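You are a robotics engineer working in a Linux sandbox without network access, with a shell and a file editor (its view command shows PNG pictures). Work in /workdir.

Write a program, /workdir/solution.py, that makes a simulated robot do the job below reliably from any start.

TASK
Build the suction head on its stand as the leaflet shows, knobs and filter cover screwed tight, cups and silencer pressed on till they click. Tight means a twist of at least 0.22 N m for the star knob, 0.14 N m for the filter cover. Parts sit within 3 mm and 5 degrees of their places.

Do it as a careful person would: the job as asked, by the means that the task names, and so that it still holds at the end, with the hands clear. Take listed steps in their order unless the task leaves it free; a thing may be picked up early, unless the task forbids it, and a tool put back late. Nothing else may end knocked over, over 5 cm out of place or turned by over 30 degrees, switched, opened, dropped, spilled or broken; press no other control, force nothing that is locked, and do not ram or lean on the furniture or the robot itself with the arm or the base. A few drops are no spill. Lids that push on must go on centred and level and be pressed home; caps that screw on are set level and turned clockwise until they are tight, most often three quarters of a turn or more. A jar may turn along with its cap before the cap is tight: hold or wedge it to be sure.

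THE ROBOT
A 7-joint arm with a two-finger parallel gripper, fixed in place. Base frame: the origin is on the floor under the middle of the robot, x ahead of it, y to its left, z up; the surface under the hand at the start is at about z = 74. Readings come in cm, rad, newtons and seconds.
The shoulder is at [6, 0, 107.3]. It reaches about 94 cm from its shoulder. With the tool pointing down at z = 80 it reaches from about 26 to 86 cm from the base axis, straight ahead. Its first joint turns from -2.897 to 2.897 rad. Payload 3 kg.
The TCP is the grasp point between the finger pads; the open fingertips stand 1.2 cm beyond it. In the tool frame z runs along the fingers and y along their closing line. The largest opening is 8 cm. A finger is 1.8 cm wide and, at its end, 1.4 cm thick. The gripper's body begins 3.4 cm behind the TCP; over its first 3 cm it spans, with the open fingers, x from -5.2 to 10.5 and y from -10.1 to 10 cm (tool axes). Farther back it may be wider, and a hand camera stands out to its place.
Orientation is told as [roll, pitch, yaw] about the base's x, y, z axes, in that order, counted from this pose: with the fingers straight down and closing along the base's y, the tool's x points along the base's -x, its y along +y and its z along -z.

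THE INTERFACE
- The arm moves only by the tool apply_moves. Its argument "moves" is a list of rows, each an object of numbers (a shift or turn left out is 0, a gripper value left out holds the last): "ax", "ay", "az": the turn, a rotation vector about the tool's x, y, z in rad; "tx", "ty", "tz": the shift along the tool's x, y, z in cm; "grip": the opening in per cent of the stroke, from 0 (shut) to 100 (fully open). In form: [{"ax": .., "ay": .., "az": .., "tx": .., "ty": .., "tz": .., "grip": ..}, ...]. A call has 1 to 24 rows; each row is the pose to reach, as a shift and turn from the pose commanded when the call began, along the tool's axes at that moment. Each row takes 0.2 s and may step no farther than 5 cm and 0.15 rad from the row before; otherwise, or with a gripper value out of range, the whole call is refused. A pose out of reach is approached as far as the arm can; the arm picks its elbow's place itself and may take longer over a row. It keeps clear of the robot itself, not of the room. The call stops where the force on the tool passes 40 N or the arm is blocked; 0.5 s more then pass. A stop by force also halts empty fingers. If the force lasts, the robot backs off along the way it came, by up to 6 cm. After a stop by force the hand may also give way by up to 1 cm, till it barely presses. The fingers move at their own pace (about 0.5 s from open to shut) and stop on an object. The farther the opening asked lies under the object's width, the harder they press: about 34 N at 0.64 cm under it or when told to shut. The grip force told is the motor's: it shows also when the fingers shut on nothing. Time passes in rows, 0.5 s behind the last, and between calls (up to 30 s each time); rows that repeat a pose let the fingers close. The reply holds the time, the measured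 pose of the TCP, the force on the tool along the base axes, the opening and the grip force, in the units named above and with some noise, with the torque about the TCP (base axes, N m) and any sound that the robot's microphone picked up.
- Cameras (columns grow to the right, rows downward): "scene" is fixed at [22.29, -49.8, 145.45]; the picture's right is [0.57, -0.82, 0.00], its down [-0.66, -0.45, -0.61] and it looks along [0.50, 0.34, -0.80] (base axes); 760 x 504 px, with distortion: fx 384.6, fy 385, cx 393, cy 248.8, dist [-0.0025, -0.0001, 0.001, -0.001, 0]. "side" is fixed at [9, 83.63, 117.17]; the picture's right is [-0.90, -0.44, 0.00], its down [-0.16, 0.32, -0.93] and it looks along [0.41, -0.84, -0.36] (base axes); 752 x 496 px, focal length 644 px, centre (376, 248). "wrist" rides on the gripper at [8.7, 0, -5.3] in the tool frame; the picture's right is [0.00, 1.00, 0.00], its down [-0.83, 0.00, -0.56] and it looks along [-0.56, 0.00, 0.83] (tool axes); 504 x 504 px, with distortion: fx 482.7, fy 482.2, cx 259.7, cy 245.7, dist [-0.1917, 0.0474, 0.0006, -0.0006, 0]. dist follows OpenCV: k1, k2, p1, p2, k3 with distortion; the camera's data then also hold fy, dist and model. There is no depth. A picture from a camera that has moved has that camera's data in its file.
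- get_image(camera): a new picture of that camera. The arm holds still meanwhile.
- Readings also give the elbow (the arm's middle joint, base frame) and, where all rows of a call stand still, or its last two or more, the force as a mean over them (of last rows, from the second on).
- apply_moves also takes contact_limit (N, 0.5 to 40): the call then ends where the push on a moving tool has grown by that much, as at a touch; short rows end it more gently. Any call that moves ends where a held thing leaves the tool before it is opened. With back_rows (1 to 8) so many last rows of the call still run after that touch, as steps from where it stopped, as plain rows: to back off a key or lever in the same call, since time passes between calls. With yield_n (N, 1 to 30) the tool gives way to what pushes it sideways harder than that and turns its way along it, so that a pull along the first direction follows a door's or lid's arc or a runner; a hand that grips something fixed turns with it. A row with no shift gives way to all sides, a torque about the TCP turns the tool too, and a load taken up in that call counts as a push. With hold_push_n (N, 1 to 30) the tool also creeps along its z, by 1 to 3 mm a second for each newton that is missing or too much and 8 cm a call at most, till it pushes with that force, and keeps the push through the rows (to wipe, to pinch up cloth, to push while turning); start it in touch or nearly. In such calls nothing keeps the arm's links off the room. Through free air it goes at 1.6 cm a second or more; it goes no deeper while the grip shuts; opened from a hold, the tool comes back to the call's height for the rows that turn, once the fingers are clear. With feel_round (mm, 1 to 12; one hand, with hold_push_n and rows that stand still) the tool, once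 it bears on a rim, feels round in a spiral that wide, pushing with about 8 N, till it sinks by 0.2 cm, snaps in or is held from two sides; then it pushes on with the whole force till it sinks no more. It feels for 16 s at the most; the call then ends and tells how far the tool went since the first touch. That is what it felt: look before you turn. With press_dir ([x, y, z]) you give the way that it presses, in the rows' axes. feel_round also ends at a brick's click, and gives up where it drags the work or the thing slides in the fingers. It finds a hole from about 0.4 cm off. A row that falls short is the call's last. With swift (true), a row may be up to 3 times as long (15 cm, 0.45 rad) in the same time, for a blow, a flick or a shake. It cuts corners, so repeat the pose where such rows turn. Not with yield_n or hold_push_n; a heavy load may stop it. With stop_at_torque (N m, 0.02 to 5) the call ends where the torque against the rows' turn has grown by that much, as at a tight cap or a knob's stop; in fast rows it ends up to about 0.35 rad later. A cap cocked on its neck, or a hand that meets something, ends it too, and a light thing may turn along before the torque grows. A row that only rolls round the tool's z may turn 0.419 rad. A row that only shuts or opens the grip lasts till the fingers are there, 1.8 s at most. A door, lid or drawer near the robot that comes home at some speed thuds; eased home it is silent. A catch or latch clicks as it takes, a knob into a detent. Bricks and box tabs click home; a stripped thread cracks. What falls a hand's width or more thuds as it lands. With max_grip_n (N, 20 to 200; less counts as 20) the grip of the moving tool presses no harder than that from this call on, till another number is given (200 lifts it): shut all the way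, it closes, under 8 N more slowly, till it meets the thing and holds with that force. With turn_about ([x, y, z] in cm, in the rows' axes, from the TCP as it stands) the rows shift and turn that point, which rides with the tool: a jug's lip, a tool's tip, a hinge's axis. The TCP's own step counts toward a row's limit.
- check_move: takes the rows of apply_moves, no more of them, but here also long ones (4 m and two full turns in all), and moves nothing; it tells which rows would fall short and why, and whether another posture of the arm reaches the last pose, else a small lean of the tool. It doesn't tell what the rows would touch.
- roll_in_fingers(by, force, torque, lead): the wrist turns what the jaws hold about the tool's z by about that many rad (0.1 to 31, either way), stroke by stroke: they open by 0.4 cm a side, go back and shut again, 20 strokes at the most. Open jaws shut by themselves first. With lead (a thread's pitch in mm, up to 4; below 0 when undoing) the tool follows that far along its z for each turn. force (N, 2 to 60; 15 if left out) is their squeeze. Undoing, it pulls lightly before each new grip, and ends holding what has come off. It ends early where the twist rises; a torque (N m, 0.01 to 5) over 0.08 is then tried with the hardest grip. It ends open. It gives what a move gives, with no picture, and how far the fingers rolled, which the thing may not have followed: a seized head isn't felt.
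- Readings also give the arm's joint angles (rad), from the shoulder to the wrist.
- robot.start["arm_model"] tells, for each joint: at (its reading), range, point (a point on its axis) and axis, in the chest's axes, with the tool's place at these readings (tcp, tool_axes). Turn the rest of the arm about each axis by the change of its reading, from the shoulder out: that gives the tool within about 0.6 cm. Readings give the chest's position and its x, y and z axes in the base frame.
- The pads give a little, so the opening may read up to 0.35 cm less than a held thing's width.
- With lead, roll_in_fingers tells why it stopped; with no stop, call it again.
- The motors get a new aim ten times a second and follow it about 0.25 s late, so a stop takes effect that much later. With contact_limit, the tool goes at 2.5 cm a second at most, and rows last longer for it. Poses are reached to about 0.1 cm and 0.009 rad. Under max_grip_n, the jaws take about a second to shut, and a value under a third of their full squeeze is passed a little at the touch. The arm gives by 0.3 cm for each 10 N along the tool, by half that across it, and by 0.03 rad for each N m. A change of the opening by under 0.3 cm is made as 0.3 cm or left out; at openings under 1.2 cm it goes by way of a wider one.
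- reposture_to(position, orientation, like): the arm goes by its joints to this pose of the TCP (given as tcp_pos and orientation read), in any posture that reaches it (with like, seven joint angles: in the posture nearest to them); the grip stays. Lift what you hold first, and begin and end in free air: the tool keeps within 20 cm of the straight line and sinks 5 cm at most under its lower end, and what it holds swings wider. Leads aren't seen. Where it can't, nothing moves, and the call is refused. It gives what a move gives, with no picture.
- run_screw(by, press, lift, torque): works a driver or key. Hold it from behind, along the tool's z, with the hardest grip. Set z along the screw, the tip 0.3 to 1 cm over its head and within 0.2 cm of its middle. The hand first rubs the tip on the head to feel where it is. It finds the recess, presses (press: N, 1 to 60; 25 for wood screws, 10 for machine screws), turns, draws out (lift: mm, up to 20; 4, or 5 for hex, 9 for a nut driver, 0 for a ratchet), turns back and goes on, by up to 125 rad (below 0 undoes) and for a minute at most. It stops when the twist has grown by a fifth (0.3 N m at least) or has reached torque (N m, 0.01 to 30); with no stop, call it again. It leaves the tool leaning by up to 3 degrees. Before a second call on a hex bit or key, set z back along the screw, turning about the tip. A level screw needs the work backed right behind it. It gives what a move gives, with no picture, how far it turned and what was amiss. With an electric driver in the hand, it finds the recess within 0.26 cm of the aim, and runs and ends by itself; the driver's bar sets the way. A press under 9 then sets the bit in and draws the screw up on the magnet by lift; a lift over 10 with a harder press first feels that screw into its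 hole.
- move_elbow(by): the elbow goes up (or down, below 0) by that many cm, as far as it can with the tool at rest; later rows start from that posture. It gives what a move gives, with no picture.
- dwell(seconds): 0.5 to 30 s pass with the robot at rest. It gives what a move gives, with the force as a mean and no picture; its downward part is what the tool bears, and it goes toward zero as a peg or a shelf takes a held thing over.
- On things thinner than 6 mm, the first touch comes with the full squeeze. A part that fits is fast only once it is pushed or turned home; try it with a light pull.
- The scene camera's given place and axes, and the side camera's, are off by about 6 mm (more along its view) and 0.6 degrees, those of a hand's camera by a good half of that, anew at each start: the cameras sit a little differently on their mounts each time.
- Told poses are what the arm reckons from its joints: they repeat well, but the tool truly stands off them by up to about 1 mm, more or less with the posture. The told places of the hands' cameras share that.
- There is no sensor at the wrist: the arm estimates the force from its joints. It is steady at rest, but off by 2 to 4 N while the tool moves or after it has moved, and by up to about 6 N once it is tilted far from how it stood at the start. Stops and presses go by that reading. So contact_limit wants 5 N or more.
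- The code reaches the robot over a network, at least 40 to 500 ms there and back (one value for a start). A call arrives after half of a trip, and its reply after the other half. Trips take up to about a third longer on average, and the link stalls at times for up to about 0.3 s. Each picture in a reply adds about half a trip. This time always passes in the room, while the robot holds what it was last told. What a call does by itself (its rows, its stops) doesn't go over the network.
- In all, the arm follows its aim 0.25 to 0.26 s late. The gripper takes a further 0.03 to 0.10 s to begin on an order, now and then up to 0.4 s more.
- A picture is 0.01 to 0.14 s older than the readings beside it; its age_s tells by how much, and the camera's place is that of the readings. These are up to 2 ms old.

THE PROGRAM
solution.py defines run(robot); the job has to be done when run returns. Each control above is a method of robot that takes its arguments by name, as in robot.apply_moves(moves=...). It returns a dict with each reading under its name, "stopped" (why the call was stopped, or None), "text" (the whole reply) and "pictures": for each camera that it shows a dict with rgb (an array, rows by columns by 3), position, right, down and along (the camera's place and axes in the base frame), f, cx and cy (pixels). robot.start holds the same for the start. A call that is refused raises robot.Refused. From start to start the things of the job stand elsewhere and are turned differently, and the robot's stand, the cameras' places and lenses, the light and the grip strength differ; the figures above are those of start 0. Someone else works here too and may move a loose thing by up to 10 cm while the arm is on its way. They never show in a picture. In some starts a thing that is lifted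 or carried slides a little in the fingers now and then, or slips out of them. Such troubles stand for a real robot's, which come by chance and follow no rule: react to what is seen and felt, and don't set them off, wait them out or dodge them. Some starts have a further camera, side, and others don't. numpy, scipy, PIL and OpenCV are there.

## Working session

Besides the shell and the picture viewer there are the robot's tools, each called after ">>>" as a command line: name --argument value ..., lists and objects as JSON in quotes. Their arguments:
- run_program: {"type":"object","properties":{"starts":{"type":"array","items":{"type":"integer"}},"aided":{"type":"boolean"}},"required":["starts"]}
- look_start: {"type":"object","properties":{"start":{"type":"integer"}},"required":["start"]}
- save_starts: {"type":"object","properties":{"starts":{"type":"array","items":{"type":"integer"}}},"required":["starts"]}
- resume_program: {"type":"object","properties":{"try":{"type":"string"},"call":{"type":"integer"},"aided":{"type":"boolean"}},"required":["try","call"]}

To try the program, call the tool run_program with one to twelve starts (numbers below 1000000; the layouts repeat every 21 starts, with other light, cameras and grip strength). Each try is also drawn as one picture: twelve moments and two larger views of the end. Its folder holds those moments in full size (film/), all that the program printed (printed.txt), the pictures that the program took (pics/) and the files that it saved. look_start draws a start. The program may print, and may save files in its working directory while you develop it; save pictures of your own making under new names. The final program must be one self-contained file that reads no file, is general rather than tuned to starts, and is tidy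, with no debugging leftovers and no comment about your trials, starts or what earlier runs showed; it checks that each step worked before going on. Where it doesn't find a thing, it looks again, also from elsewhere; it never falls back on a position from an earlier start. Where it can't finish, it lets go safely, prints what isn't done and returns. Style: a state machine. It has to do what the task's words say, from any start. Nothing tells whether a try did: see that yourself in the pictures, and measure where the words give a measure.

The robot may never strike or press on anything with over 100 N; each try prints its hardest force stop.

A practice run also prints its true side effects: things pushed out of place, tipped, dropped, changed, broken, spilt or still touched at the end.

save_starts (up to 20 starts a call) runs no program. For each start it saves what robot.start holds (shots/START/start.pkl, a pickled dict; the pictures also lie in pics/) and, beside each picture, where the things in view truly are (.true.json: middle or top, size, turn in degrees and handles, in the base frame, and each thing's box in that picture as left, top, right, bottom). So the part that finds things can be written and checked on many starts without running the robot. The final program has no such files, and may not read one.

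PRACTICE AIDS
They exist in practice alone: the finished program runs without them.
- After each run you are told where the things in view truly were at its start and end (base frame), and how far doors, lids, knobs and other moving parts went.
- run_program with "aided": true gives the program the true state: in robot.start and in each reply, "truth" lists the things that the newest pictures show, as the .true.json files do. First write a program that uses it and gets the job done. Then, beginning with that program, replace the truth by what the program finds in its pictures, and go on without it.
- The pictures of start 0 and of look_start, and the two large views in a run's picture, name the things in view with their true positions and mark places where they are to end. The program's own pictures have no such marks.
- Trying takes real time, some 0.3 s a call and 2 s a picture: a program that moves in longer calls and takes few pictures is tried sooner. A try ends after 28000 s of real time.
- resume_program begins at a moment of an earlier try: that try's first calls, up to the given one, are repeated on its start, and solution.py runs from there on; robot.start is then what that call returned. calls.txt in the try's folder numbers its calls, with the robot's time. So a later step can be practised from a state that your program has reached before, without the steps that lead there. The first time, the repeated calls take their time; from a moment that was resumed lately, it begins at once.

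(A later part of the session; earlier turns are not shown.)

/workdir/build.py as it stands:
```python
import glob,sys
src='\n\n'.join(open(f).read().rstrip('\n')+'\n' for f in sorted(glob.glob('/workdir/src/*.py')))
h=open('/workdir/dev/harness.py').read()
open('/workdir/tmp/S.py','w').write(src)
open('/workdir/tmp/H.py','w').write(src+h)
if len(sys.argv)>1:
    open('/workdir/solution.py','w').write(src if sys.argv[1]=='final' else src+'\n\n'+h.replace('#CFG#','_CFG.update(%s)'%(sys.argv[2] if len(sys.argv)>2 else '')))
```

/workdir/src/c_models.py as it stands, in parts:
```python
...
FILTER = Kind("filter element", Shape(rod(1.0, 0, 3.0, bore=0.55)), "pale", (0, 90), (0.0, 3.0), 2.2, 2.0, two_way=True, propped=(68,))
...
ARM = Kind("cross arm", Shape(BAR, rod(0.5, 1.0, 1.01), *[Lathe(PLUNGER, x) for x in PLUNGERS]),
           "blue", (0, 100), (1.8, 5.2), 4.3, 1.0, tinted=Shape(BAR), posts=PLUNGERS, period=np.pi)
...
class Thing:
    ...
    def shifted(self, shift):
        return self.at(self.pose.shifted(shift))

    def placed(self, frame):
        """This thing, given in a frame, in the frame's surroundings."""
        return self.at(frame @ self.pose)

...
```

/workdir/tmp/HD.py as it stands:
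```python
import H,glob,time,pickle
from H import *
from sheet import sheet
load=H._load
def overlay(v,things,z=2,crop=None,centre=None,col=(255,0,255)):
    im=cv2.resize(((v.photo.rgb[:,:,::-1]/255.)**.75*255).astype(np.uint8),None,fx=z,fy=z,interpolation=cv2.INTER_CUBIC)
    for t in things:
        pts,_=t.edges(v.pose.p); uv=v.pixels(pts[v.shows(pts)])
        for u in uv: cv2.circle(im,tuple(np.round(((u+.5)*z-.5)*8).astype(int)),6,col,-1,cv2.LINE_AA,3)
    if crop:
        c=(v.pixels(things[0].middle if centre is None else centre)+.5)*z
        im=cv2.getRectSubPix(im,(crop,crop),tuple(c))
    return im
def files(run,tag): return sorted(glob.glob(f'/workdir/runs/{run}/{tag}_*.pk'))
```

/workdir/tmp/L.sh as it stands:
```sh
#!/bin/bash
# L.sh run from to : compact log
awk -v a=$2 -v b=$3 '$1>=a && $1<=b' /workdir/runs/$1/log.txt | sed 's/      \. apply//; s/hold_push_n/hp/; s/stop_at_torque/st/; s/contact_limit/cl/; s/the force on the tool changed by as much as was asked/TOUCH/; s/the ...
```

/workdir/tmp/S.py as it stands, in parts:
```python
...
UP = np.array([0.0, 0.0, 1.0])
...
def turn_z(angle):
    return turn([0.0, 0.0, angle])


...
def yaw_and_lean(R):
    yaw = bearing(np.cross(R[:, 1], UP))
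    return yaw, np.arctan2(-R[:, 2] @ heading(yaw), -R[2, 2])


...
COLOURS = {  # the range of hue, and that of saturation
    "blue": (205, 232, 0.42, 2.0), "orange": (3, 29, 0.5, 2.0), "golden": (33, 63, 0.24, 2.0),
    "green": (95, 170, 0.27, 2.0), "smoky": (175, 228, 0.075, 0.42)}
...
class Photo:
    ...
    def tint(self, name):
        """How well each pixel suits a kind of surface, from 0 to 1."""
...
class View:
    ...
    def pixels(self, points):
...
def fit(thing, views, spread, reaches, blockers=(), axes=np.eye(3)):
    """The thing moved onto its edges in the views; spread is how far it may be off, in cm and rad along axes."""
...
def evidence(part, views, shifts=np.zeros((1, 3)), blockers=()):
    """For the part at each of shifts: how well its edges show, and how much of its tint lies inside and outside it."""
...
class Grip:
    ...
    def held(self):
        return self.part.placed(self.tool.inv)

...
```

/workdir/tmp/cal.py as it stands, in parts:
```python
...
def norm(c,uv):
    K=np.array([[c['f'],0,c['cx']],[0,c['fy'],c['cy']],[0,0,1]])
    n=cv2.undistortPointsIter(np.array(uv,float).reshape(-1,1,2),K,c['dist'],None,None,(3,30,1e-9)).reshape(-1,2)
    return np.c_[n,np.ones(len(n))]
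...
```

```bash
cd /workdir; tmp/L.sh 017_start1 446 500; echo; tmp/L.sh 017_start15 316 350
```

```text
 446 22 {'hp': 4.0, 'st': 0.32} [39.59 46.87 84.78] F [22. -1. 4.] Mz 0.07 w 3.30 g 40 
 447 1 [39.59 46.87 84.78] F [ 0. -0. -1.] Mz 0.10 w 4.30 g 0 
 448 14 [38.52 46.9 84.82] F [ 3. -4. 1.] Mz 0.02 w 4.37 g 3 
 449 1 {'cl': 8.0} [38.52 46.92 84.82] F [ 4. -3. 1.] Mz 0.04 w 4.39 g 3 
 450 1 [38.88 46.6 84.79] F [ 10. -12. 1.] Mz 0.01 w 3.30 g 41 
 451 22 {'hp': 4.0, 'st': 0.32} [39.76 46.8 84.7 ] F [31. -4. 4.] Mz 0.07 w 3.30 g 40 
 452 1 [39.77 46.81 84.71] F [-0. -0. -1.] Mz 0.10 w 4.39 g 0 
 453 14 [38.36 46.84 84.74] F [ 9. -8. -1.] Mz -0.05 w 4.56 g 6 
 454 1 {'cl': 8.0} [38.39 46.88 84.73] F [ 8. -9. 2.] Mz -0.05 w 4.56 g 6 
 455 1 [38.84 46.57 84.69] F [ 19. -15. 1.] Mz -0.07 w 3.37 g 40 
 456 22 {'hp': 4.0, 'st': 0.32} [39.51 47.64 84.64] F [ 4. 2. -0.] Mz 0.10 w 3.37 g 40 row 15: the force on the tool passed its limit at 42 N (the readings are from after the stop)
 457 2 [39.52 47.63 84.64] F [ 5. 2. -0.] Mz 0.11 w 3.37 g 40 
 458 2 [39.54 47.62 84.64] F [ 6. 1. -0.] Mz 0.12 w 3.37 g 39 
 459 2 [39.56 47.61 84.64] F [ 5. 2. -0.] Mz 0.14 w 3.37 g 40 
 460 2 [39.6 47.56 84.65] F [ 5. 3. -2.] Mz 0.19 w 3.37 g 40 
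 461 2 [39.62 47.55 84.65] F [ 7. 2. -2.] Mz 0.10 w 3.37 g 40 
 462 2 [39.64 47.54 84.65] F [ 7. 0. -1.] Mz 0.13 w 3.37 g 40 
 463 2 [39.64 47.55 84.64] F [ 7. 0. -1.] Mz 0.14 w 3.37 g 40 
 464 2 [39.66 47.54 84.64] F [ 5. 0. -1.] Mz 0.11 w 3.37 g 40 
 465 2 [39.67 47.52 84.64] F [ 7. 1. -1.] Mz 0.08 w 3.37 g 40 
 466 2 [39.69 47.51 84.64] F [ 8. 0. -1.] Mz 0.13 w 3.37 g 40 
 467 2 [39.73 47.49 84.62] F [ 8. -1. -2.] Mz 0.21 w 3.37 g 40 
 468 2 [39.74 47.48 84.62] F [ 8. -1. -1.] Mz 0.12 w 3.37 g 40 
 469 2 [39.76 47.46 84.61] F [ 7. 0. -2.] Mz 0.14 w 3.37 g 40 
 470 2 [39.77 47.44 84.61] F [ 9. -1. -3.] Mz 0.15 w 3.37 g 40 
 471 2 [39.75 47.43 84.63] F [ 8. -2. -2.] Mz 0.22 w 3.37 g 41 
 472 2 [39.77 47.41 84.63] F [ 9. -2. -2.] Mz 0.21 w 3.37 g 40 
 473 1 [39.77 47.41 84.63] F [ 1. -0. -3.] Mz 0.15 w 4.35 g 0 
 474 11 [39.19 46.92 85.15] F [ 1. 0. -1.] Mz 0.10 w 4.35 g 0 
 475 1 {'cl': 8.0} [39.19 46.93 85.16] F [ 0. 0. -1.] Mz 0.12 w 4.35 g 0 
 476 1 [39.19 46.94 85.17] F [ 0. -0. 2.] Mz 0.09 w 3.32 g 40 
 477 22 {'hp': 4.0, 'st': 0.32} [39.35 47. 85.11] F [3. 1. 3.] Mz 0.18 w 3.32 g 40 
 478 1 [39.34 47. 85.1 ] F [ 1. 1. -1.] Mz 0.16 w 4.32 g 0 
 479 14 [39.12 46.93 84.87] F [ 1. -1. -1.] Mz 0.06 w 4.32 g 0 
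 480 1 {'cl': 8.0} [39.09 46.92 84.74] F [ 1. -1. -1.] Mz 0.07 w 4.32 g 0 
 481 1 [39.13 46.88 84.75] F [ 3. -2. -1.] Mz 0.04 w 3.35 g 41 
 482 22 {'hp': 4.0, 'st': 0.32} [39.46 46.95 84.67] F [ 7. -2. 5.] Mz 0.12 w 3.35 g 40 
 483 1 [39.46 46.95 84.67] F [ 1. -1. -1.] Mz 0.10 w 4.35 g 0 
 484 14 [38.94 46.94 84.63] F [-1. -0. -1.] Mz 0.12 w 4.35 g 0 
 485 1 {'cl': 8.0} [38.94 46.92 84.49] F [ 0. 0. -1.] Mz 0.06 w 4.35 g 0 
 486 1 [39.08 46.82 84.52] F [ 4. -3. -1.] Mz 0.08 w 3.35 g 40 
 487 22 {'hp': 4.0, 'st': 0.32} [39.5 46.91 84.44] F [12. -0. 5.] Mz 0.26 w 3.35 g 40 
 488 1 [39.5 46.91 84.43] F [ 0. 1. -0.] Mz 0.20 w 4.35 g 0 
 489 14 [38.74 46.97 84.49] F [ 1. -1. -1.] Mz 0.16 w 4.35 g 0 
 490 1 {'cl': 8.0} [38.73 46.99 84.53] F [ 1. -1. -2.] Mz 0.16 w 4.35 g 0 
 491 1 [39.02 46.75 84.48] F [ 5. -8. -2.] Mz 0.24 w 3.37 g 41 
 492 22 {'hp': 4.0, 'st': 0.32} [38.94 47.18 84.47] F [-2. -5. 2.] Mz 0.00 w 3.37 g 40 row 8: TORQUE
 493 2 [38.94 47.18 84.45] F [ 1. 2. -0.] Mz 0.45 w 3.37 g 40 
 494 2 [38.95 47.19 84.43] F [ 4. 4. -1.] Mz 0.50 w 3.37 g 40 
 495 2 [38.95 47.2 84.42] F [ 1. -0. -1.] Mz 0.58 w 3.37 g 40 
 496 2 [38.94 47.22 84.42] F [ 0. 1. -1.] Mz 0.45 w 3.37 g 40 
 497 2 [38.95 47.24 84.43] F [ 2. 3. -0.] Mz 0.41 w 3.37 g 40 
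 498 1 [38.91 47.16 84.47] F [ 0. -0. -0.] Mz 0.16 w 4.37 g 0 
 498 CHECK_SCREW 
 499 4 [38.86 47.13 88.95] F [ 0. 0. -1.] Mz 0.00 w 4.37 g 0 
 500 seen_at star knob 8.0 0.59
 500 seen_at star knob 8.92 0.23
 500 CHOOSE cpu 122 mem 595
 500 >> spring [44.75 58.3 75.35] t0 to seat yaw/lean [0.78 0.15] open 2.9
 500 APPROACH 

 316 14 [53.35 33.37 85.32] F [ 2. 7. -1.] Mz -0.07 w 4.44 g 3 
 317 1 {'cl': 8.0} [53.35 33.36 85.31] F [-1. 6. 2.] Mz 0.00 w 4.44 g 3 
 318 1 [53.07 33.83 85.28] F [-5. 15. 2.] Mz -0.01 w 3.30 g 34 
 319 22 {'hp': 4.0, 'st': 0.32} [52.36 33.9 85.19] F [-24. 11. 3.] Mz 0.09 w 3.30 g 34 
 320 1 [52.4 33.79 85.17] F [ 1. -0. 0.] Mz 0.02 w 4.38 g 0 
 321 14 [53.54 33.41 85.4 ] F [-2. 10. 2.] Mz -0.17 w 4.56 g 6 
 322 1 {'cl': 8.0} [53.54 33.4 85.39] F [-3. 10. 4.] Mz -0.11 w 4.56 g 6 
 323 1 [53.24 33.9 85.39] F [-7. 21. 2.] Mz -0.02 w 3.30 g 34 
 324 22 {'hp': 4.0, 'st': 0.32} [52.31 33.08 85.31] F [-3. -2. 4.] Mz -0.01 w 3.30 g 34 row 15: the force on the tool passed its limit at 40 N (the readings are from after the stop)
 325 2 [52.29 33.1 85.31] F [-4. -1. 4.] Mz -0.04 w 3.30 g 34 
 326 2 [52.28 33.11 85.31] F [-4. -1. 4.] Mz 0.02 w 3.30 g 33 
 327 2 [52.26 33.12 85.31] F [-4. -1. 4.] Mz 0.14 w 3.30 g 34 
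 328 2 [52.23 33.12 85.3 ] F [-4. -1. 3.] Mz 0.27 w 3.30 g 34 
 329 2 [52.22 33.13 85.3 ] F [-5. -0. 3.] Mz 0.06 w 3.30 g 34 
 330 2 [52.2 33.15 85.3 ] F [-5. -0. 3.] Mz 0.04 w 3.30 g 34 
 331 2 [52.19 33.17 85.3 ] F [-5. -0. 3.] Mz 0.24 w 3.30 g 34 
 332 2 [52.19 33.19 85.31] F [-5. 0. 4.] Mz 0.12 w 3.30 g 34 
 333 2 [52.17 33.2 85.31] F [-7. 2. 4.] Mz 0.06 w 3.30 g 34 
 334 2 [52.16 33.22 85.31] F [-7. 2. 4.] Mz 0.16 w 3.30 g 34 
 335 2 [52.15 33.24 85.31] F [-4. 3. 3.] Mz 0.23 w 3.30 g 34 
 336 2 [52.14 33.29 85.31] F [-4. 2. 4.] Mz 0.19 w 3.30 g 34 
 337 2 [52.13 33.31 85.31] F [-4. 3. 4.] Mz 0.10 w 3.30 g 34 
 338 2 [52.12 33.33 85.3 ] F [-6. 5. 4.] Mz 0.01 w 3.30 g 34 
 339 2 [52.1 33.33 85.3 ] F [-6. 5. 4.] Mz 0.21 w 3.30 g 34 
 340 2 [52.09 33.34 85.3 ] F [-6. 5. 4.] Mz 0.07 w 3.30 g 34 
 341 1 [52.09 33.33 85.29] F [2. 0. 1.] Mz 0.13 w 4.38 g 0 
 342 11 [52.85 33.58 85.06] F [ 1. -0. 0.] Mz 0.01 w 4.38 g 0 
 343 1 {'cl': 8.0} [52.78 33.63 84.96] F [1. 0. 0.] Mz 0.03 w 4.38 g 0 
 344 1 [52.77 33.66 84.97] F [1. 1. 0.] Mz 0.12 w 3.33 g 33 
 345 22 {'hp': 4.0, 'st': 0.32} [52.62 33.69 84.86] F [-5. -2. 3.] Mz 0.08 w 3.33 g 34 
 346 1 [52.62 33.69 84.87] F [ 1. -2. 0.] Mz 0.09 w 4.35 g 0 
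 347 14 [52.86 33.47 84.92] F [2. 1. 1.] Mz 0.15 w 4.35 g 0 
 348 1 {'cl': 8.0} [52.87 33.48 84.81] F [2. 1. 1.] Mz 0.00 w 4.35 g 0 
 349 1 [52.79 33.67 84.8 ] F [-1. 4. 1.] Mz 0.10 w 3.36 g 34 
 350 22 {'hp': 4.0, 'st': 0.32} [52.61 33.66 84.75] F [1. 0. 0.] Mz -0.38 w 3.36 g 34 row 22: TORQUE
```

```bash
cd /workdir; python3 build.py; cat tmp/sheet.py; cat > tmp/u1.py <<'E'
from HD import *
ims=[];labs=[]
for run in sorted(glob.glob('/workdir/runs/01[57]_*')):
    seen=set()
    for f in sorted(glob.glob(run+'/hand_*.pk')):
        (held,tool,view),truth=load(f)
        if held.kind is not FILTER: continue
        k=tuple(tool.p.round(0))
        if k in seen: continue
        seen.add(k)
        part=held.placed(tool)
        print(f[-30:],evidence(part,[view]).ravel())
        ims.append(overlay(view,[part],z=1,crop=250))
        t=view.photo.tint('pale'); c=view.pixels(part.middle)
        ims.append(cv2.cvtColor(cv2.getRectSubPix((t*255).astype(np.uint8),(250,250),tuple(c)),cv2.COLOR_GRAY2BGR))
while len(ims)%6: ims.append(ims[0]*0)
cv2.imwrite('/workdir/tmp/o.png',np.vstack([np.hstack(ims[i:i+6]) for i in range(0,len(ims),6)]))
E
cd tmp; python3 u1.py
```

```text
import cv2,glob,sys,numpy as np
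def sheet(ims,cols,out='tmp/a.png'):
    ims=list(ims)
    while len(ims)%cols: ims.append(ims[0]*0)
    cv2.imwrite(out,np.vstack([np.hstack(ims[i:i+cols]) for i in range(0,len(ims),cols)]))
if __name__=='__main__':
    d=sys.argv[1]; a,b=int(sys.argv[2]),int(sys.argv[3]); cols=int(sys.argv[4]); out=sys.argv[5]
    sc=float(sys.argv[6]) if len(sys.argv)>6 else 1
    fs=sorted(glob.glob(d+'/pics/*wrist.png'),key=lambda f:int(f.split('/')[-1].split('_')[0])); print(len(fs))
    ims=[]
    for i,f in list(enumerate(fs))[a:b]:
        im=cv2.imread(f); im=cv2.resize(im,None,fx=sc,fy=sc,interpolation=cv2.INTER_AREA if sc<1 else cv2.INTER_CUBIC); cv2.putText(im,str(i),(5,20),0,.7,(0,255,255),2); ims.append(im)
    sheet(ims,cols,out)
r/runs/015_start0/hand_0092.pk [0.03 0.24 0.26]
/runs/015_start12/hand_0225.pk [0.04 0.38 0.28]
r/runs/017_start1/hand_0103.pk [0.19 0.3  0.24]
/runs/017_start13/hand_0144.pk [0.07 0.25 0.14]
/runs/017_start15/hand_0102.pk [0.54 0.46 0.06]
r/runs/017_start4/hand_0153.pk [0.4  0.27 0.34]
r/runs/017_start5/hand_0158.pk [0.35 0.5  0.13]
r/runs/017_start5/hand_0175.pk [0.62 0.5  0.38]
r/runs/017_start9/hand_0123.pk [0.15 0.15 0.36]
```

View /workdir/tmp/o.png

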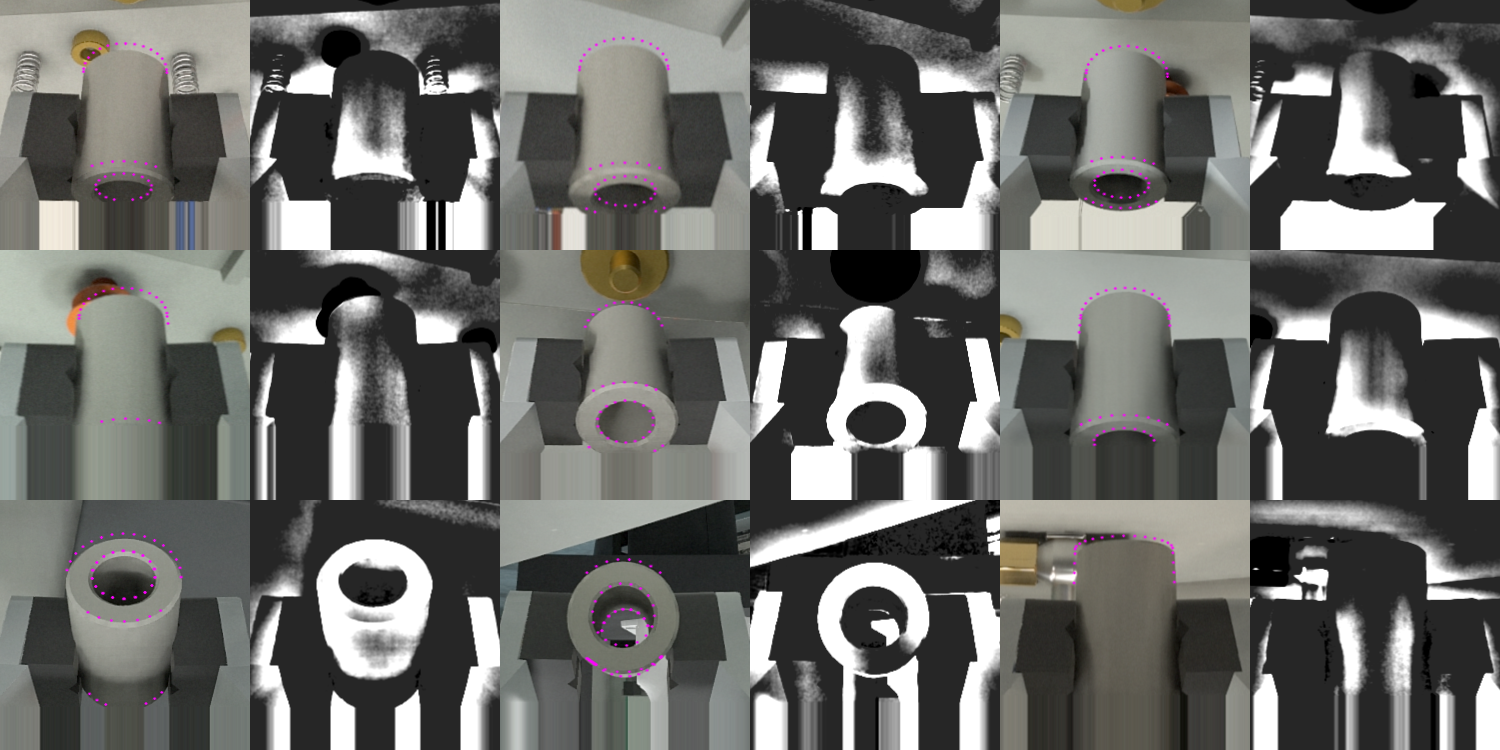

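```bash
cd /workdir/tmp; cat > u2.py <<'E'
from HD import *
import collections
def in_hand2(held, tool, view, tintw):
    expected, long = held.placed(tool), held.kind is ARM
    drops=np.arange(-0.3, 1.6, 0.05)
    e,i,o=evidence(expected,[view],np.outer(drops,-UP))
    sc=e+tintw*(i-o)*(held.kind.tint in COLOURS)-0.1*np.abs(drops+0.1)
    part=expected.shifted(-UP*drops[sc.argmax()])
    part = fit(part, [view], [0.01, 0.04, 0.2, 1e-4, 0.03 if long else 1e-4, 0.05 if held.kind.period else 1e-4],
               (12 if long else 5, 5, 3, 2), axes=turn_z(yaw_and_lean(tool.R)[0]))
    return evidence(part,[view])[0,0], part
res=collections.defaultdict(list)
for run in sorted(glob.glob('/workdir/runs/01[57]_*')):
    seen=set()
    for f in sorted(glob.glob(run+'/hand_*.pk')):
        (held,tool,view),truth=load(f)
        k=(held.kind.name,)+tuple(tool.p.round(0))
        if k in seen: continue
        seen.add(k)
        ex=held.placed(tool)
        T=[t for t in truth if held.kind.name.split()[-1] in t['name']]
        tz=np.nan
        if T:
            t=min(T,key=lambda t:np.linalg.norm(ex.middle-t['centre']))
            d=np.array(t['centre'])-ex.middle
            if np.linalg.norm(d)<2: tz=d[2]
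        s,p=in_hand2(held,tool,view,0.5)
        res[held.kind.name].append('%.2f/%+.2f/%+.1f'%(s,(p.middle-ex.middle)[2],tz))
for k,v in res.items(): print(k,' '.join(v))
E
python3 u2.py
```

```text
ejector 0.54/+0.11/+0.0 0.58/+0.17/-0.0 0.60/+0.01/-0.0 0.63/+0.19/+0.0 0.57/+0.13/-0.1 0.37/+0.07/-0.1 0.66/+0.07/-0.1 0.59/+0.06/-0.2 0.66/+0.11/+0.1 0.61/+0.10/-0.0
filter element 0.30/+0.15/+0.2 0.40/+0.13/-0.0 0.50/+0.07/+0.0 0.29/+0.18/-0.1 0.60/+0.02/-0.1 0.46/+0.04/-0.1 0.74/+0.13/-0.1 0.18/+0.04/-0.1 0.52/+0.08/+0.0
filter cover 0.57/+0.08/+nan 0.54/+0.16/+nan 0.52/-0.04/+nan 0.55/+0.13/+nan
silencer 0.53/+0.05/+nan 0.61/+0.01/+nan 0.56/+0.07/+nan 0.53/+0.25/+nan 0.67/+0.17/+nan 0.56/+0.20/+nan 0.57/+0.14/+nan 0.64/+0.10/+nan 0.65/+0.27/+nan 0.50/+0.19/+nan 0.59/+0.16/+nan 0.75/+0.35/+nan
cross arm 0.50/+0.23/-0.0 0.50/+0.11/+0.0 0.49/+0.21/-0.1 0.43/+0.26/-0.0 0.54/+0.09/-0.1 0.59/+0.18/-0.1 0.57/+0.20/-0.0 0.57/+0.23/-0.1 0.58/+0.16/-0.1
star knob 0.56/+0.06/+0.0 0.70/+0.09/+0.1 0.61/+0.12/+0.0 0.55/+0.12/-0.0 0.57/+0.11/-0.0 0.67/+0.07/+0.0 0.63/+0.03/-0.1 0.61/+0.08/-0.1
spring 0.58/+0.06/-0.0 0.52/+0.14/-0.0 0.60/+0.04/-0.0 0.55/+0.19/+0.0 0.56/+0.00/-0.0 0.53/+0.29/+0.0 0.53/+0.21/-0.1 0.42/-0.01/-0.1 0.51/-0.11/-0.1 0.49/-0.06/+0.0 0.53/+0.05/-0.1 0.62/+0.04/-0.0 0.62/-0.10/-0.0 0.58/+0.14/-0.1 0.61/-0.10/-0.1 0.50/+0.05/-0.0 0.63/+0.17/-0.1 0.63/+0.10/-0.1 0.46/+0.25/-0.1 0.53/-0.01/-0.1 0.62/-0.10/-0.0 0.53/+0.14/+0.1 0.47/+0.20/+0.0
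collar 0.62/+0.11/+0.1 0.67/+0.11/+0.1 0.65/+0.10/+0.0 0.68/+0.08/-0.1 0.50/+0.13/+0.0 0.61/+0.11/-0.1 0.55/+0.12/-0.1 0.47/+0.12/-0.0 0.65/-0.39/-0.4 0.65/+0.10/+0.0 0.62/+0.06/-0.1 0.73/+0.07/-0.1 0.62/+0.08/-0.0 0.80/+0.02/-0.1 0.68/+0.05/-0.1 0.64/+0.13/-0.1 0.59/+0.13/+0.0 0.71/+0.14/+0.0 0.67/+0.06/+0.0 0.58/-0.08/+0.0
cup 0.23/+0.17/+0.1 0.20/+0.12/+0.0 0.31/+0.10/+nan 0.23/+0.07/+nan 0.26/+0.00/+nan 0.26/+0.13/-0.0 0.28/+0.11/+nan 0.24/+0.14/+nan 0.27/+0.12/-0.1 0.27/+0.07/+nan 0.28/+0.09/-0.0 0.22/+0.09/+nan 0.29/+0.08/-0.0 0.24/+0.02/-0.1 0.33/+0.09/-0.0 0.30/+0.02/+nan 0.16/+0.31/+nan 0.30/+0.16/+nan 0.30/-0.16/-0.0 0.31/+0.10/-0.1 0.29/+0.07/+nan
```

```bash
cd /workdir; grep -h "seen_at" runs/01[57]_*/log.txt | sed 's/  */ /g' | awk '{k=""; for(i=4;i<NF;i++) k=k" "$i; a[k]=a[k]" "$NF} END{for(k in a) print k":"a[k]}' | sort; grep -h "relocated" runs/01[57]_*/log.txt | sed 's/  */ /g' | awk '{k=$5; if ($5=="filter") k=$5$6; a[k]=a[k]" "$4} END{for(k in a) print k":"a[k]}' | sort; grep -h "study" runs/017_*/log.txt | sed 's/  */ /g'| cut -c1-150; grep -h -A3 "PRESS" runs/017_start1/log.txt | head -0; n=$(grep -n PRESS runs/017_start15/log.txt | head -1 | cut -d: -f1); sed -n "$n,+8p" runs/017_start15/log.txt | sed 's/  */ /g; s/ q \[[^]]*\]//'; grep -h "'contact_limit': 24" runs/017_start1*/log.txt | sed 's/  */ /g; s/ q \[[^]]*\]//' | cut -c1-170 | grep -v "F \[ *-\?[0-2]\. *-\?[0-2]\. *-\?[0-2]\.\]"
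```

```text
 collar 4.2: 0.74 0.73 0.72 0.71 0.82 0.73 0.73 0.72
 cross arm 7.0: 0.76 0.71 0.75 0.80
 cup 5.45: 0.84 0.82 0.84 0.85 0.82 0.82 0.85 0.83
 ejector 7.05: 0.72 0.75 0.77 0.76 0.77 0.75
 filter cover 7.0: 0.59 0.62
 filter cover 7.43: 0.63 0.55 0.60 0.56
 filter element 7.8: 0.67 0.74
 silencer 3.6: 0.90 0.89
 spring 1.57: 0.68 0.68 0.66 0.65 0.74 0.71 0.73 0.69
 star knob 8.0: 0.68 0.59 0.68 0.56
 star knob 8.92: 0.69 0.26 0.70 0.23 0.74 0.30 0.59 0.22
collar: 0.87 0.71 0.86 0.76 0.89 0.72 0.86 0.74 0.84 0.70 0.85 0.71 0.86 0.72 0.83 0.71 0.87 0.84 0.83 0.94 0.94 0.84 0.89 0.85 0.85 0.84 0.49 0.94 0.92 0.93 0.90 0.88
cross: 0.76 0.75 0.76 0.80 0.73 0.73 0.71 0.71 0.77 0.76 0.80 0.82 0.76 0.74 0.73 0.75 0.76 0.78 0.79
cup: 0.85 0.83 0.86 0.84 0.85 0.83 0.92 0.92 0.85 0.85 0.84 0.82 0.84 0.83 0.83 0.83 0.84 0.84 0.86 0.85 0.84 0.85 0.87 0.87 0.86 0.86 0.92 0.92 0.85 0.88 0.90 0.85 0.85 0.84
ejector: 0.88 0.76 0.89 0.74 0.85 0.87 0.87 0.83 0.82 0.83 0.88 0.90 0.89 0.87
filtercover: 0.60 0.61 0.52 0.58 0.60 0.55
filterelement: 0.77 0.58 0.66 0.58 0.67 0.58 0.67 0.68 0.63 0.52 0.58 0.49
silencer: 0.86 0.87 0.88 0.89 0.88 0.87 0.78 0.82 0.83 0.85 0.88 0.85 0.87 0.87 0.89 0.84 0.89 0.88 0.86 0.90 0.87 0.88 0.89
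spring: 0.76 0.77 0.82 0.77 0.72 0.78 0.84 0.77 0.65 0.61 0.77 0.78 0.89 0.89 0.62 0.66 0.73 0.70 0.72 0.69 0.72 0.63 0.72 0.75 0.72 0.74 0.75 0.73 0.77 0.83 0.88 0.78 0.79 0.72 0.72 0.78 0.82 0.69 0.74
star: 0.71 0.74 0.72 0.36 0.69 0.37 0.73 0.25 0.79 0.64 0.65 0.70
 56 100.5 study 23 views 26s trays 2 doubts 4 20 of 20 silencer [80.06 20.39 74.95] t90
 73 166.2 study 31 views 13s trays 2 doubts 1 20 of 20 silencer [80.06 20.37 74.95] t90
 294 597.3 study 23 views 19s trays 2 doubts 2 15 of 15 
 303 636.8 study 27 views 11s trays 2 doubts 0 15 of 15 
 555 1173.4 study 23 views 9s trays 2 doubts 2 12 of 12 
 564 1203.5 study 27 views 9s trays 2 doubts 0 12 of 12 
 56 120.7 study 23 views 24s trays 2 doubts 2 20 of 20 silencer [ 27.85 -13.53 74.95] t90
 65 174.5 study 27 views 10s trays 2 doubts 1 20 of 20 silencer [ 27.87 -13.58 74.95] t90
 56 101.9 study 23 views 21s trays 2 doubts 3 20 of 20 silencer [72.85 2.03 75.51] t123
 70 162.7 study 29 views 10s trays 2 doubts 1 20 of 20 silencer [72.86 2.02 75.49] t122
 56 89.6 study 23 views 24s trays 2 doubts 4 20 of 20 silencer [77.24 27.83 74.97] t90; ejector [69.09 27.11 75.17] t90
 73 152.4 study 31 views 12s trays 2 doubts 2 20 of 20 silencer [77.27 27.85 74.97] t90; ejector [69.06 27.11 75.17] t90
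 56 99.1 study 23 views 23s trays 2 doubts 2 20 of 20 silencer [44.71 34.16 75.2 ] t180; filter element [62.68 11.3 75.02] t90
 65 147.4 study 27 views 10s trays 2 doubts 2 20 of 20 silencer [44.7 34.21 75.2 ] t180; filter element [62.69 11.31 75.01] t90
 57 98.5 study 23 views 25s trays 2 doubts 1 20 of 20 silencer [67.42 30.24 74.91] t90
 61 136.2 study 25 views 11s trays 2 doubts 1 20 of 20 silencer [67.43 30.27 74.91] t90
 217 473.2 PRESS 
 218 475.3 . apply 4 [48.49 37.93 90.73] F [ 1. 1. -1.] Mz -0.02 w 0.00 g 26 
 219 476.8 . apply 4 [48.44 37.91 89.04] F [ 1. 1. -1.] Mz 0.23 w 0.00 g 27 
 220 478.1 . apply 3 {'contact_limit': 24.0} [48.43 37.89 88.65] F [ 1. 0. -0.] Mz -0.01 w 0.00 g 27 
 221 481.6 . apply 17 {'contact_limit': 24.0} [48.52 37.97 88.16] F [ 1. -0. 2.] Mz 0.03 w 0.00 g 26 row 14: the force on the tool changed by as much as was asked heard: snap
 222 482.6 . apply 2 [48.3 37.78 90.63] F [ 2. -0. -0.] Mz -0.01 w 0.00 g 26 
 222 482.6 CHOOSE cpu 75 mem 510
 222 482.6 >> cross arm [44.59 25. 77.14] t0 to seat yaw/lean [-0.95 -0. ] open 2.4
 222 482.6 APPROACH 
 203 439.3 . apply 17 {'contact_limit': 24.0} [48.53 37.8 88.18] F [-0. -0. 4.] Mz 0.11 w 0.00 g 31 row 13: the force on the tool changed by as much as was asked heard: s
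 720 1503.1 . apply 17 {'contact_limit': 24.0} [34.75 42.53 90.18] F [ 3. -0. 2.] Mz 0.21 w 0.00 g 26 row 12: the force on the tool changed by as much as was asked heard:
```

```bash
cd /workdir; grep -H "relocated 0.[23]" runs/01[57]_*/log.txt | sed 's/  */ /g' | cut -c1-160; tmp/L.sh 017_start1 768 800;  grep -c PRESS runs/01[57]_*/log.txt
```

```text
runs/015_start0/log.txt: 358 705.4 relocated 0.36 star knob [51. 5.44 84.14] t0 moved [ 0.03 -0. -0. ] true-est [-0. 0.06 0.06] tilt 0
runs/015_start12/log.txt: 410 1013.4 relocated 0.37 star knob [61.26 6.69 84.2 ] t0 moved [0.2 0.09 0. ] true-est [-0.26 -0.19 -0. ] tilt 0
runs/015_start12/log.txt: 492 1211.1 relocated 0.25 star knob [60.91 25.51 84.2 ] t0 moved [-0.12 -0.09 0. ] true-est [ 0.09 -0.01 -0. ] tilt 0
 768 3 {'hp': 8.0, 'feel_round': 4.0} [48.11 28.94 89.03] F [ 2. 1. -0.] Mz 0.08 w 3.66 g 40 row 3: it sank and bears again, or is held from two sides
 768 . feel since the first touch: [-0.1, 0.13, -0.77] | chest position: [0.0, -0.0, 107.29] | chest axes: [[1.0, 0.0, 0.0], [0.0, 1.0, 0.0], [0.0, 0.0, 1.0]] | stops so far: 1, the hardest at 42 N | stopped in row 3: it
 768 foot-target [-0.11 0.02 -0.01]
 768 RELEASE 
 769 1 [48.1 28.94 89.02] F [1. 0. 0.] Mz 0.14 w 4.76 g 0 
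 770 3 [48.19 28.89 92.75] F [ 1. -1. -2.] Mz 0.11 w 4.76 g 0 
 771 seen_at cup 5.45 0.84
 771 CHOOSE cpu 161 mem 614
 771 PRESS 
 772 4 [48.2 28.88 92.83] F [ 0. -1. -2.] Mz 0.00 w 0.00 g 31 
 773 4 [48.21 28.92 91.17] F [ 0. -2. 0.] Mz 0.17 w 0.00 g 31 
 774 3 {'cl': 24.0} [48.22 28.92 90.79] F [ 1. -1. 1.] Mz 0.23 w 0.00 g 31 
 775 17 {'cl': 24.0} [48.23 28.9 90.22] F [ 0. -1. 0.] Mz 0.06 w 0.00 g 31 row 12: TOUCH heard: snap
 776 2 [48.09 28.95 92.81] F [ 0. -1. -2.] Mz 0.07 w 0.00 g 31 
 776 CHOOSE cpu 161 mem 614
 776 >> cup [26.71 38.48 75.39] t0 to seat yaw/lean [0.64 0. ] open 5.4
 776 APPROACH 
 777 10 [26.71 38.44 83.89] F [ 1. -1. 0.] Mz 0.10 w 5.41 g 0 
 778 relocated 0.85 cup [26.72 38.46 75.39] t0 moved [ 0.01 -0.02 0. ] true-est [-0.02 0.04 -0.09] tilt 0
 778 GRASP 
 779 1 [26.67 38.45 83.9 ] F [ 1. -1. 0.] Mz 0.10 w 5.41 g 0 
 780 8 {'cl': 7.0} [26.68 38.46 79.87] F [-0. -1. -2.] Mz 0.18 w 5.41 g 0 
 781 14 {'cl': 7.0} [26.7 38.41 77.92] F [ 0. -0. -1.] Mz 0.16 w 5.41 g 0 
 782 11 {'cl': 7.0} [26.72 38.48 76.39] F [ 1. -1. -1.] Mz 0.18 w 5.41 g 0 
 783 1 [26.72 38.47 76.39] F [ 2. -1. -1.] Mz 0.20 w 2.48 g 38 
 784 1 [26.73 38.47 76.53] F [ 1. -1. -1.] Mz 0.12 w 2.48 g 38 
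 785 5 [26.66 38.41 83.88] F [-0. 0. -2.] Mz 0.05 w 2.48 g 38 
 785 CARRY 
 786 13 [57.32 38.08 92.52] F [ 0. -1. -0.] Mz 0.24 w 2.48 g 38 
 786 ALIGN 
 787 in_hand 0.50 cup foot [ 0. -0. 2.34] change [ 0. -0. 0.] [-0. -0. -0.] true-est [-0.02 0.03 -0.02] tilt 0
 788 1 [57.32 38.08 92.51] F [-0. -1. -0.] Mz 0.18 w 2.48 g 38 
 788 target [57.33 38.07 86.5 ] vs stand [ 6.47 -9.56 12.45]
 788 INSERT 
 789 11 {'cl': 6.0} [57.3 38.08 90.92] F [ 0. -0. -1.] Mz 0.06 w 3.71 g 40 
 790 5 {'cl': 6.0} [57.32 38.08 90.26] F [-0. -1. -1.] Mz 0.06 w 3.77 g 40 
 791 4 {'cl': 6.0} [57.33 38.09 89.76] F [-0. -0. 0.] Mz 0.15 w 3.77 g 40 
 792 8 {'cl': 6.0} [57.33 38.11 88.71] F [ 0. -1. 1.] Mz 0.15 w 3.77 g 41 
 792 foot-target [-0.01 0.03 -0.13]
 792 RELEASE 
 793 1 [57.34 38.1 88.61] F [-1. -2. -0.] Mz 0.11 w 4.78 g 0 
 794 3 [57.29 38.09 92.51] F [ 0. -0. -1.] Mz 0.09 w 4.78 g 0 
 795 seen_at cup 5.45 0.82
 795 CHOOSE cpu 162 mem 614
 795 PRESS 
 796 5 [57.31 38.11 92.83] F [ 1. 0. -2.] Mz 0.03 w 0.00 g 29 
 797 4 [57.3 38.04 91.11] F [ 0. -1. -0.] Mz 0.13 w 0.00 g 29 
 798 3 {'cl': 24.0} [57.3 38.08 90.69] F [-1. -2. -0.] Mz 0.15 w 0.00 g 29 
 799 17 {'cl': 24.0} [57.29 38.09 90.2 ] F [ 0. -1. 0.] Mz 0.02 w 0.00 g 29 row 13: TOUCH heard: snap
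 800 2 [57.37 38.03 92.8 ] F [ 1. -1. -2.] Mz 0.11 w 0.00 g 28 
 800 CHOOSE cpu 162 mem 614
 800 >> cup [17.72 48.5 76.39] t0 to seat yaw/lean [1. 0.] open 5.4
 800 APPROACH 
runs/015_start0/log.txt:5
runs/015_start12/log.txt:5
runs/017_start1/log.txt:4
runs/017_start13/log.txt:0
runs/017_start15/log.txt:5
runs/017_start4/log.txt:0
runs/017_start5/log.txt:0
runs/017_start9/log.txt:0
```

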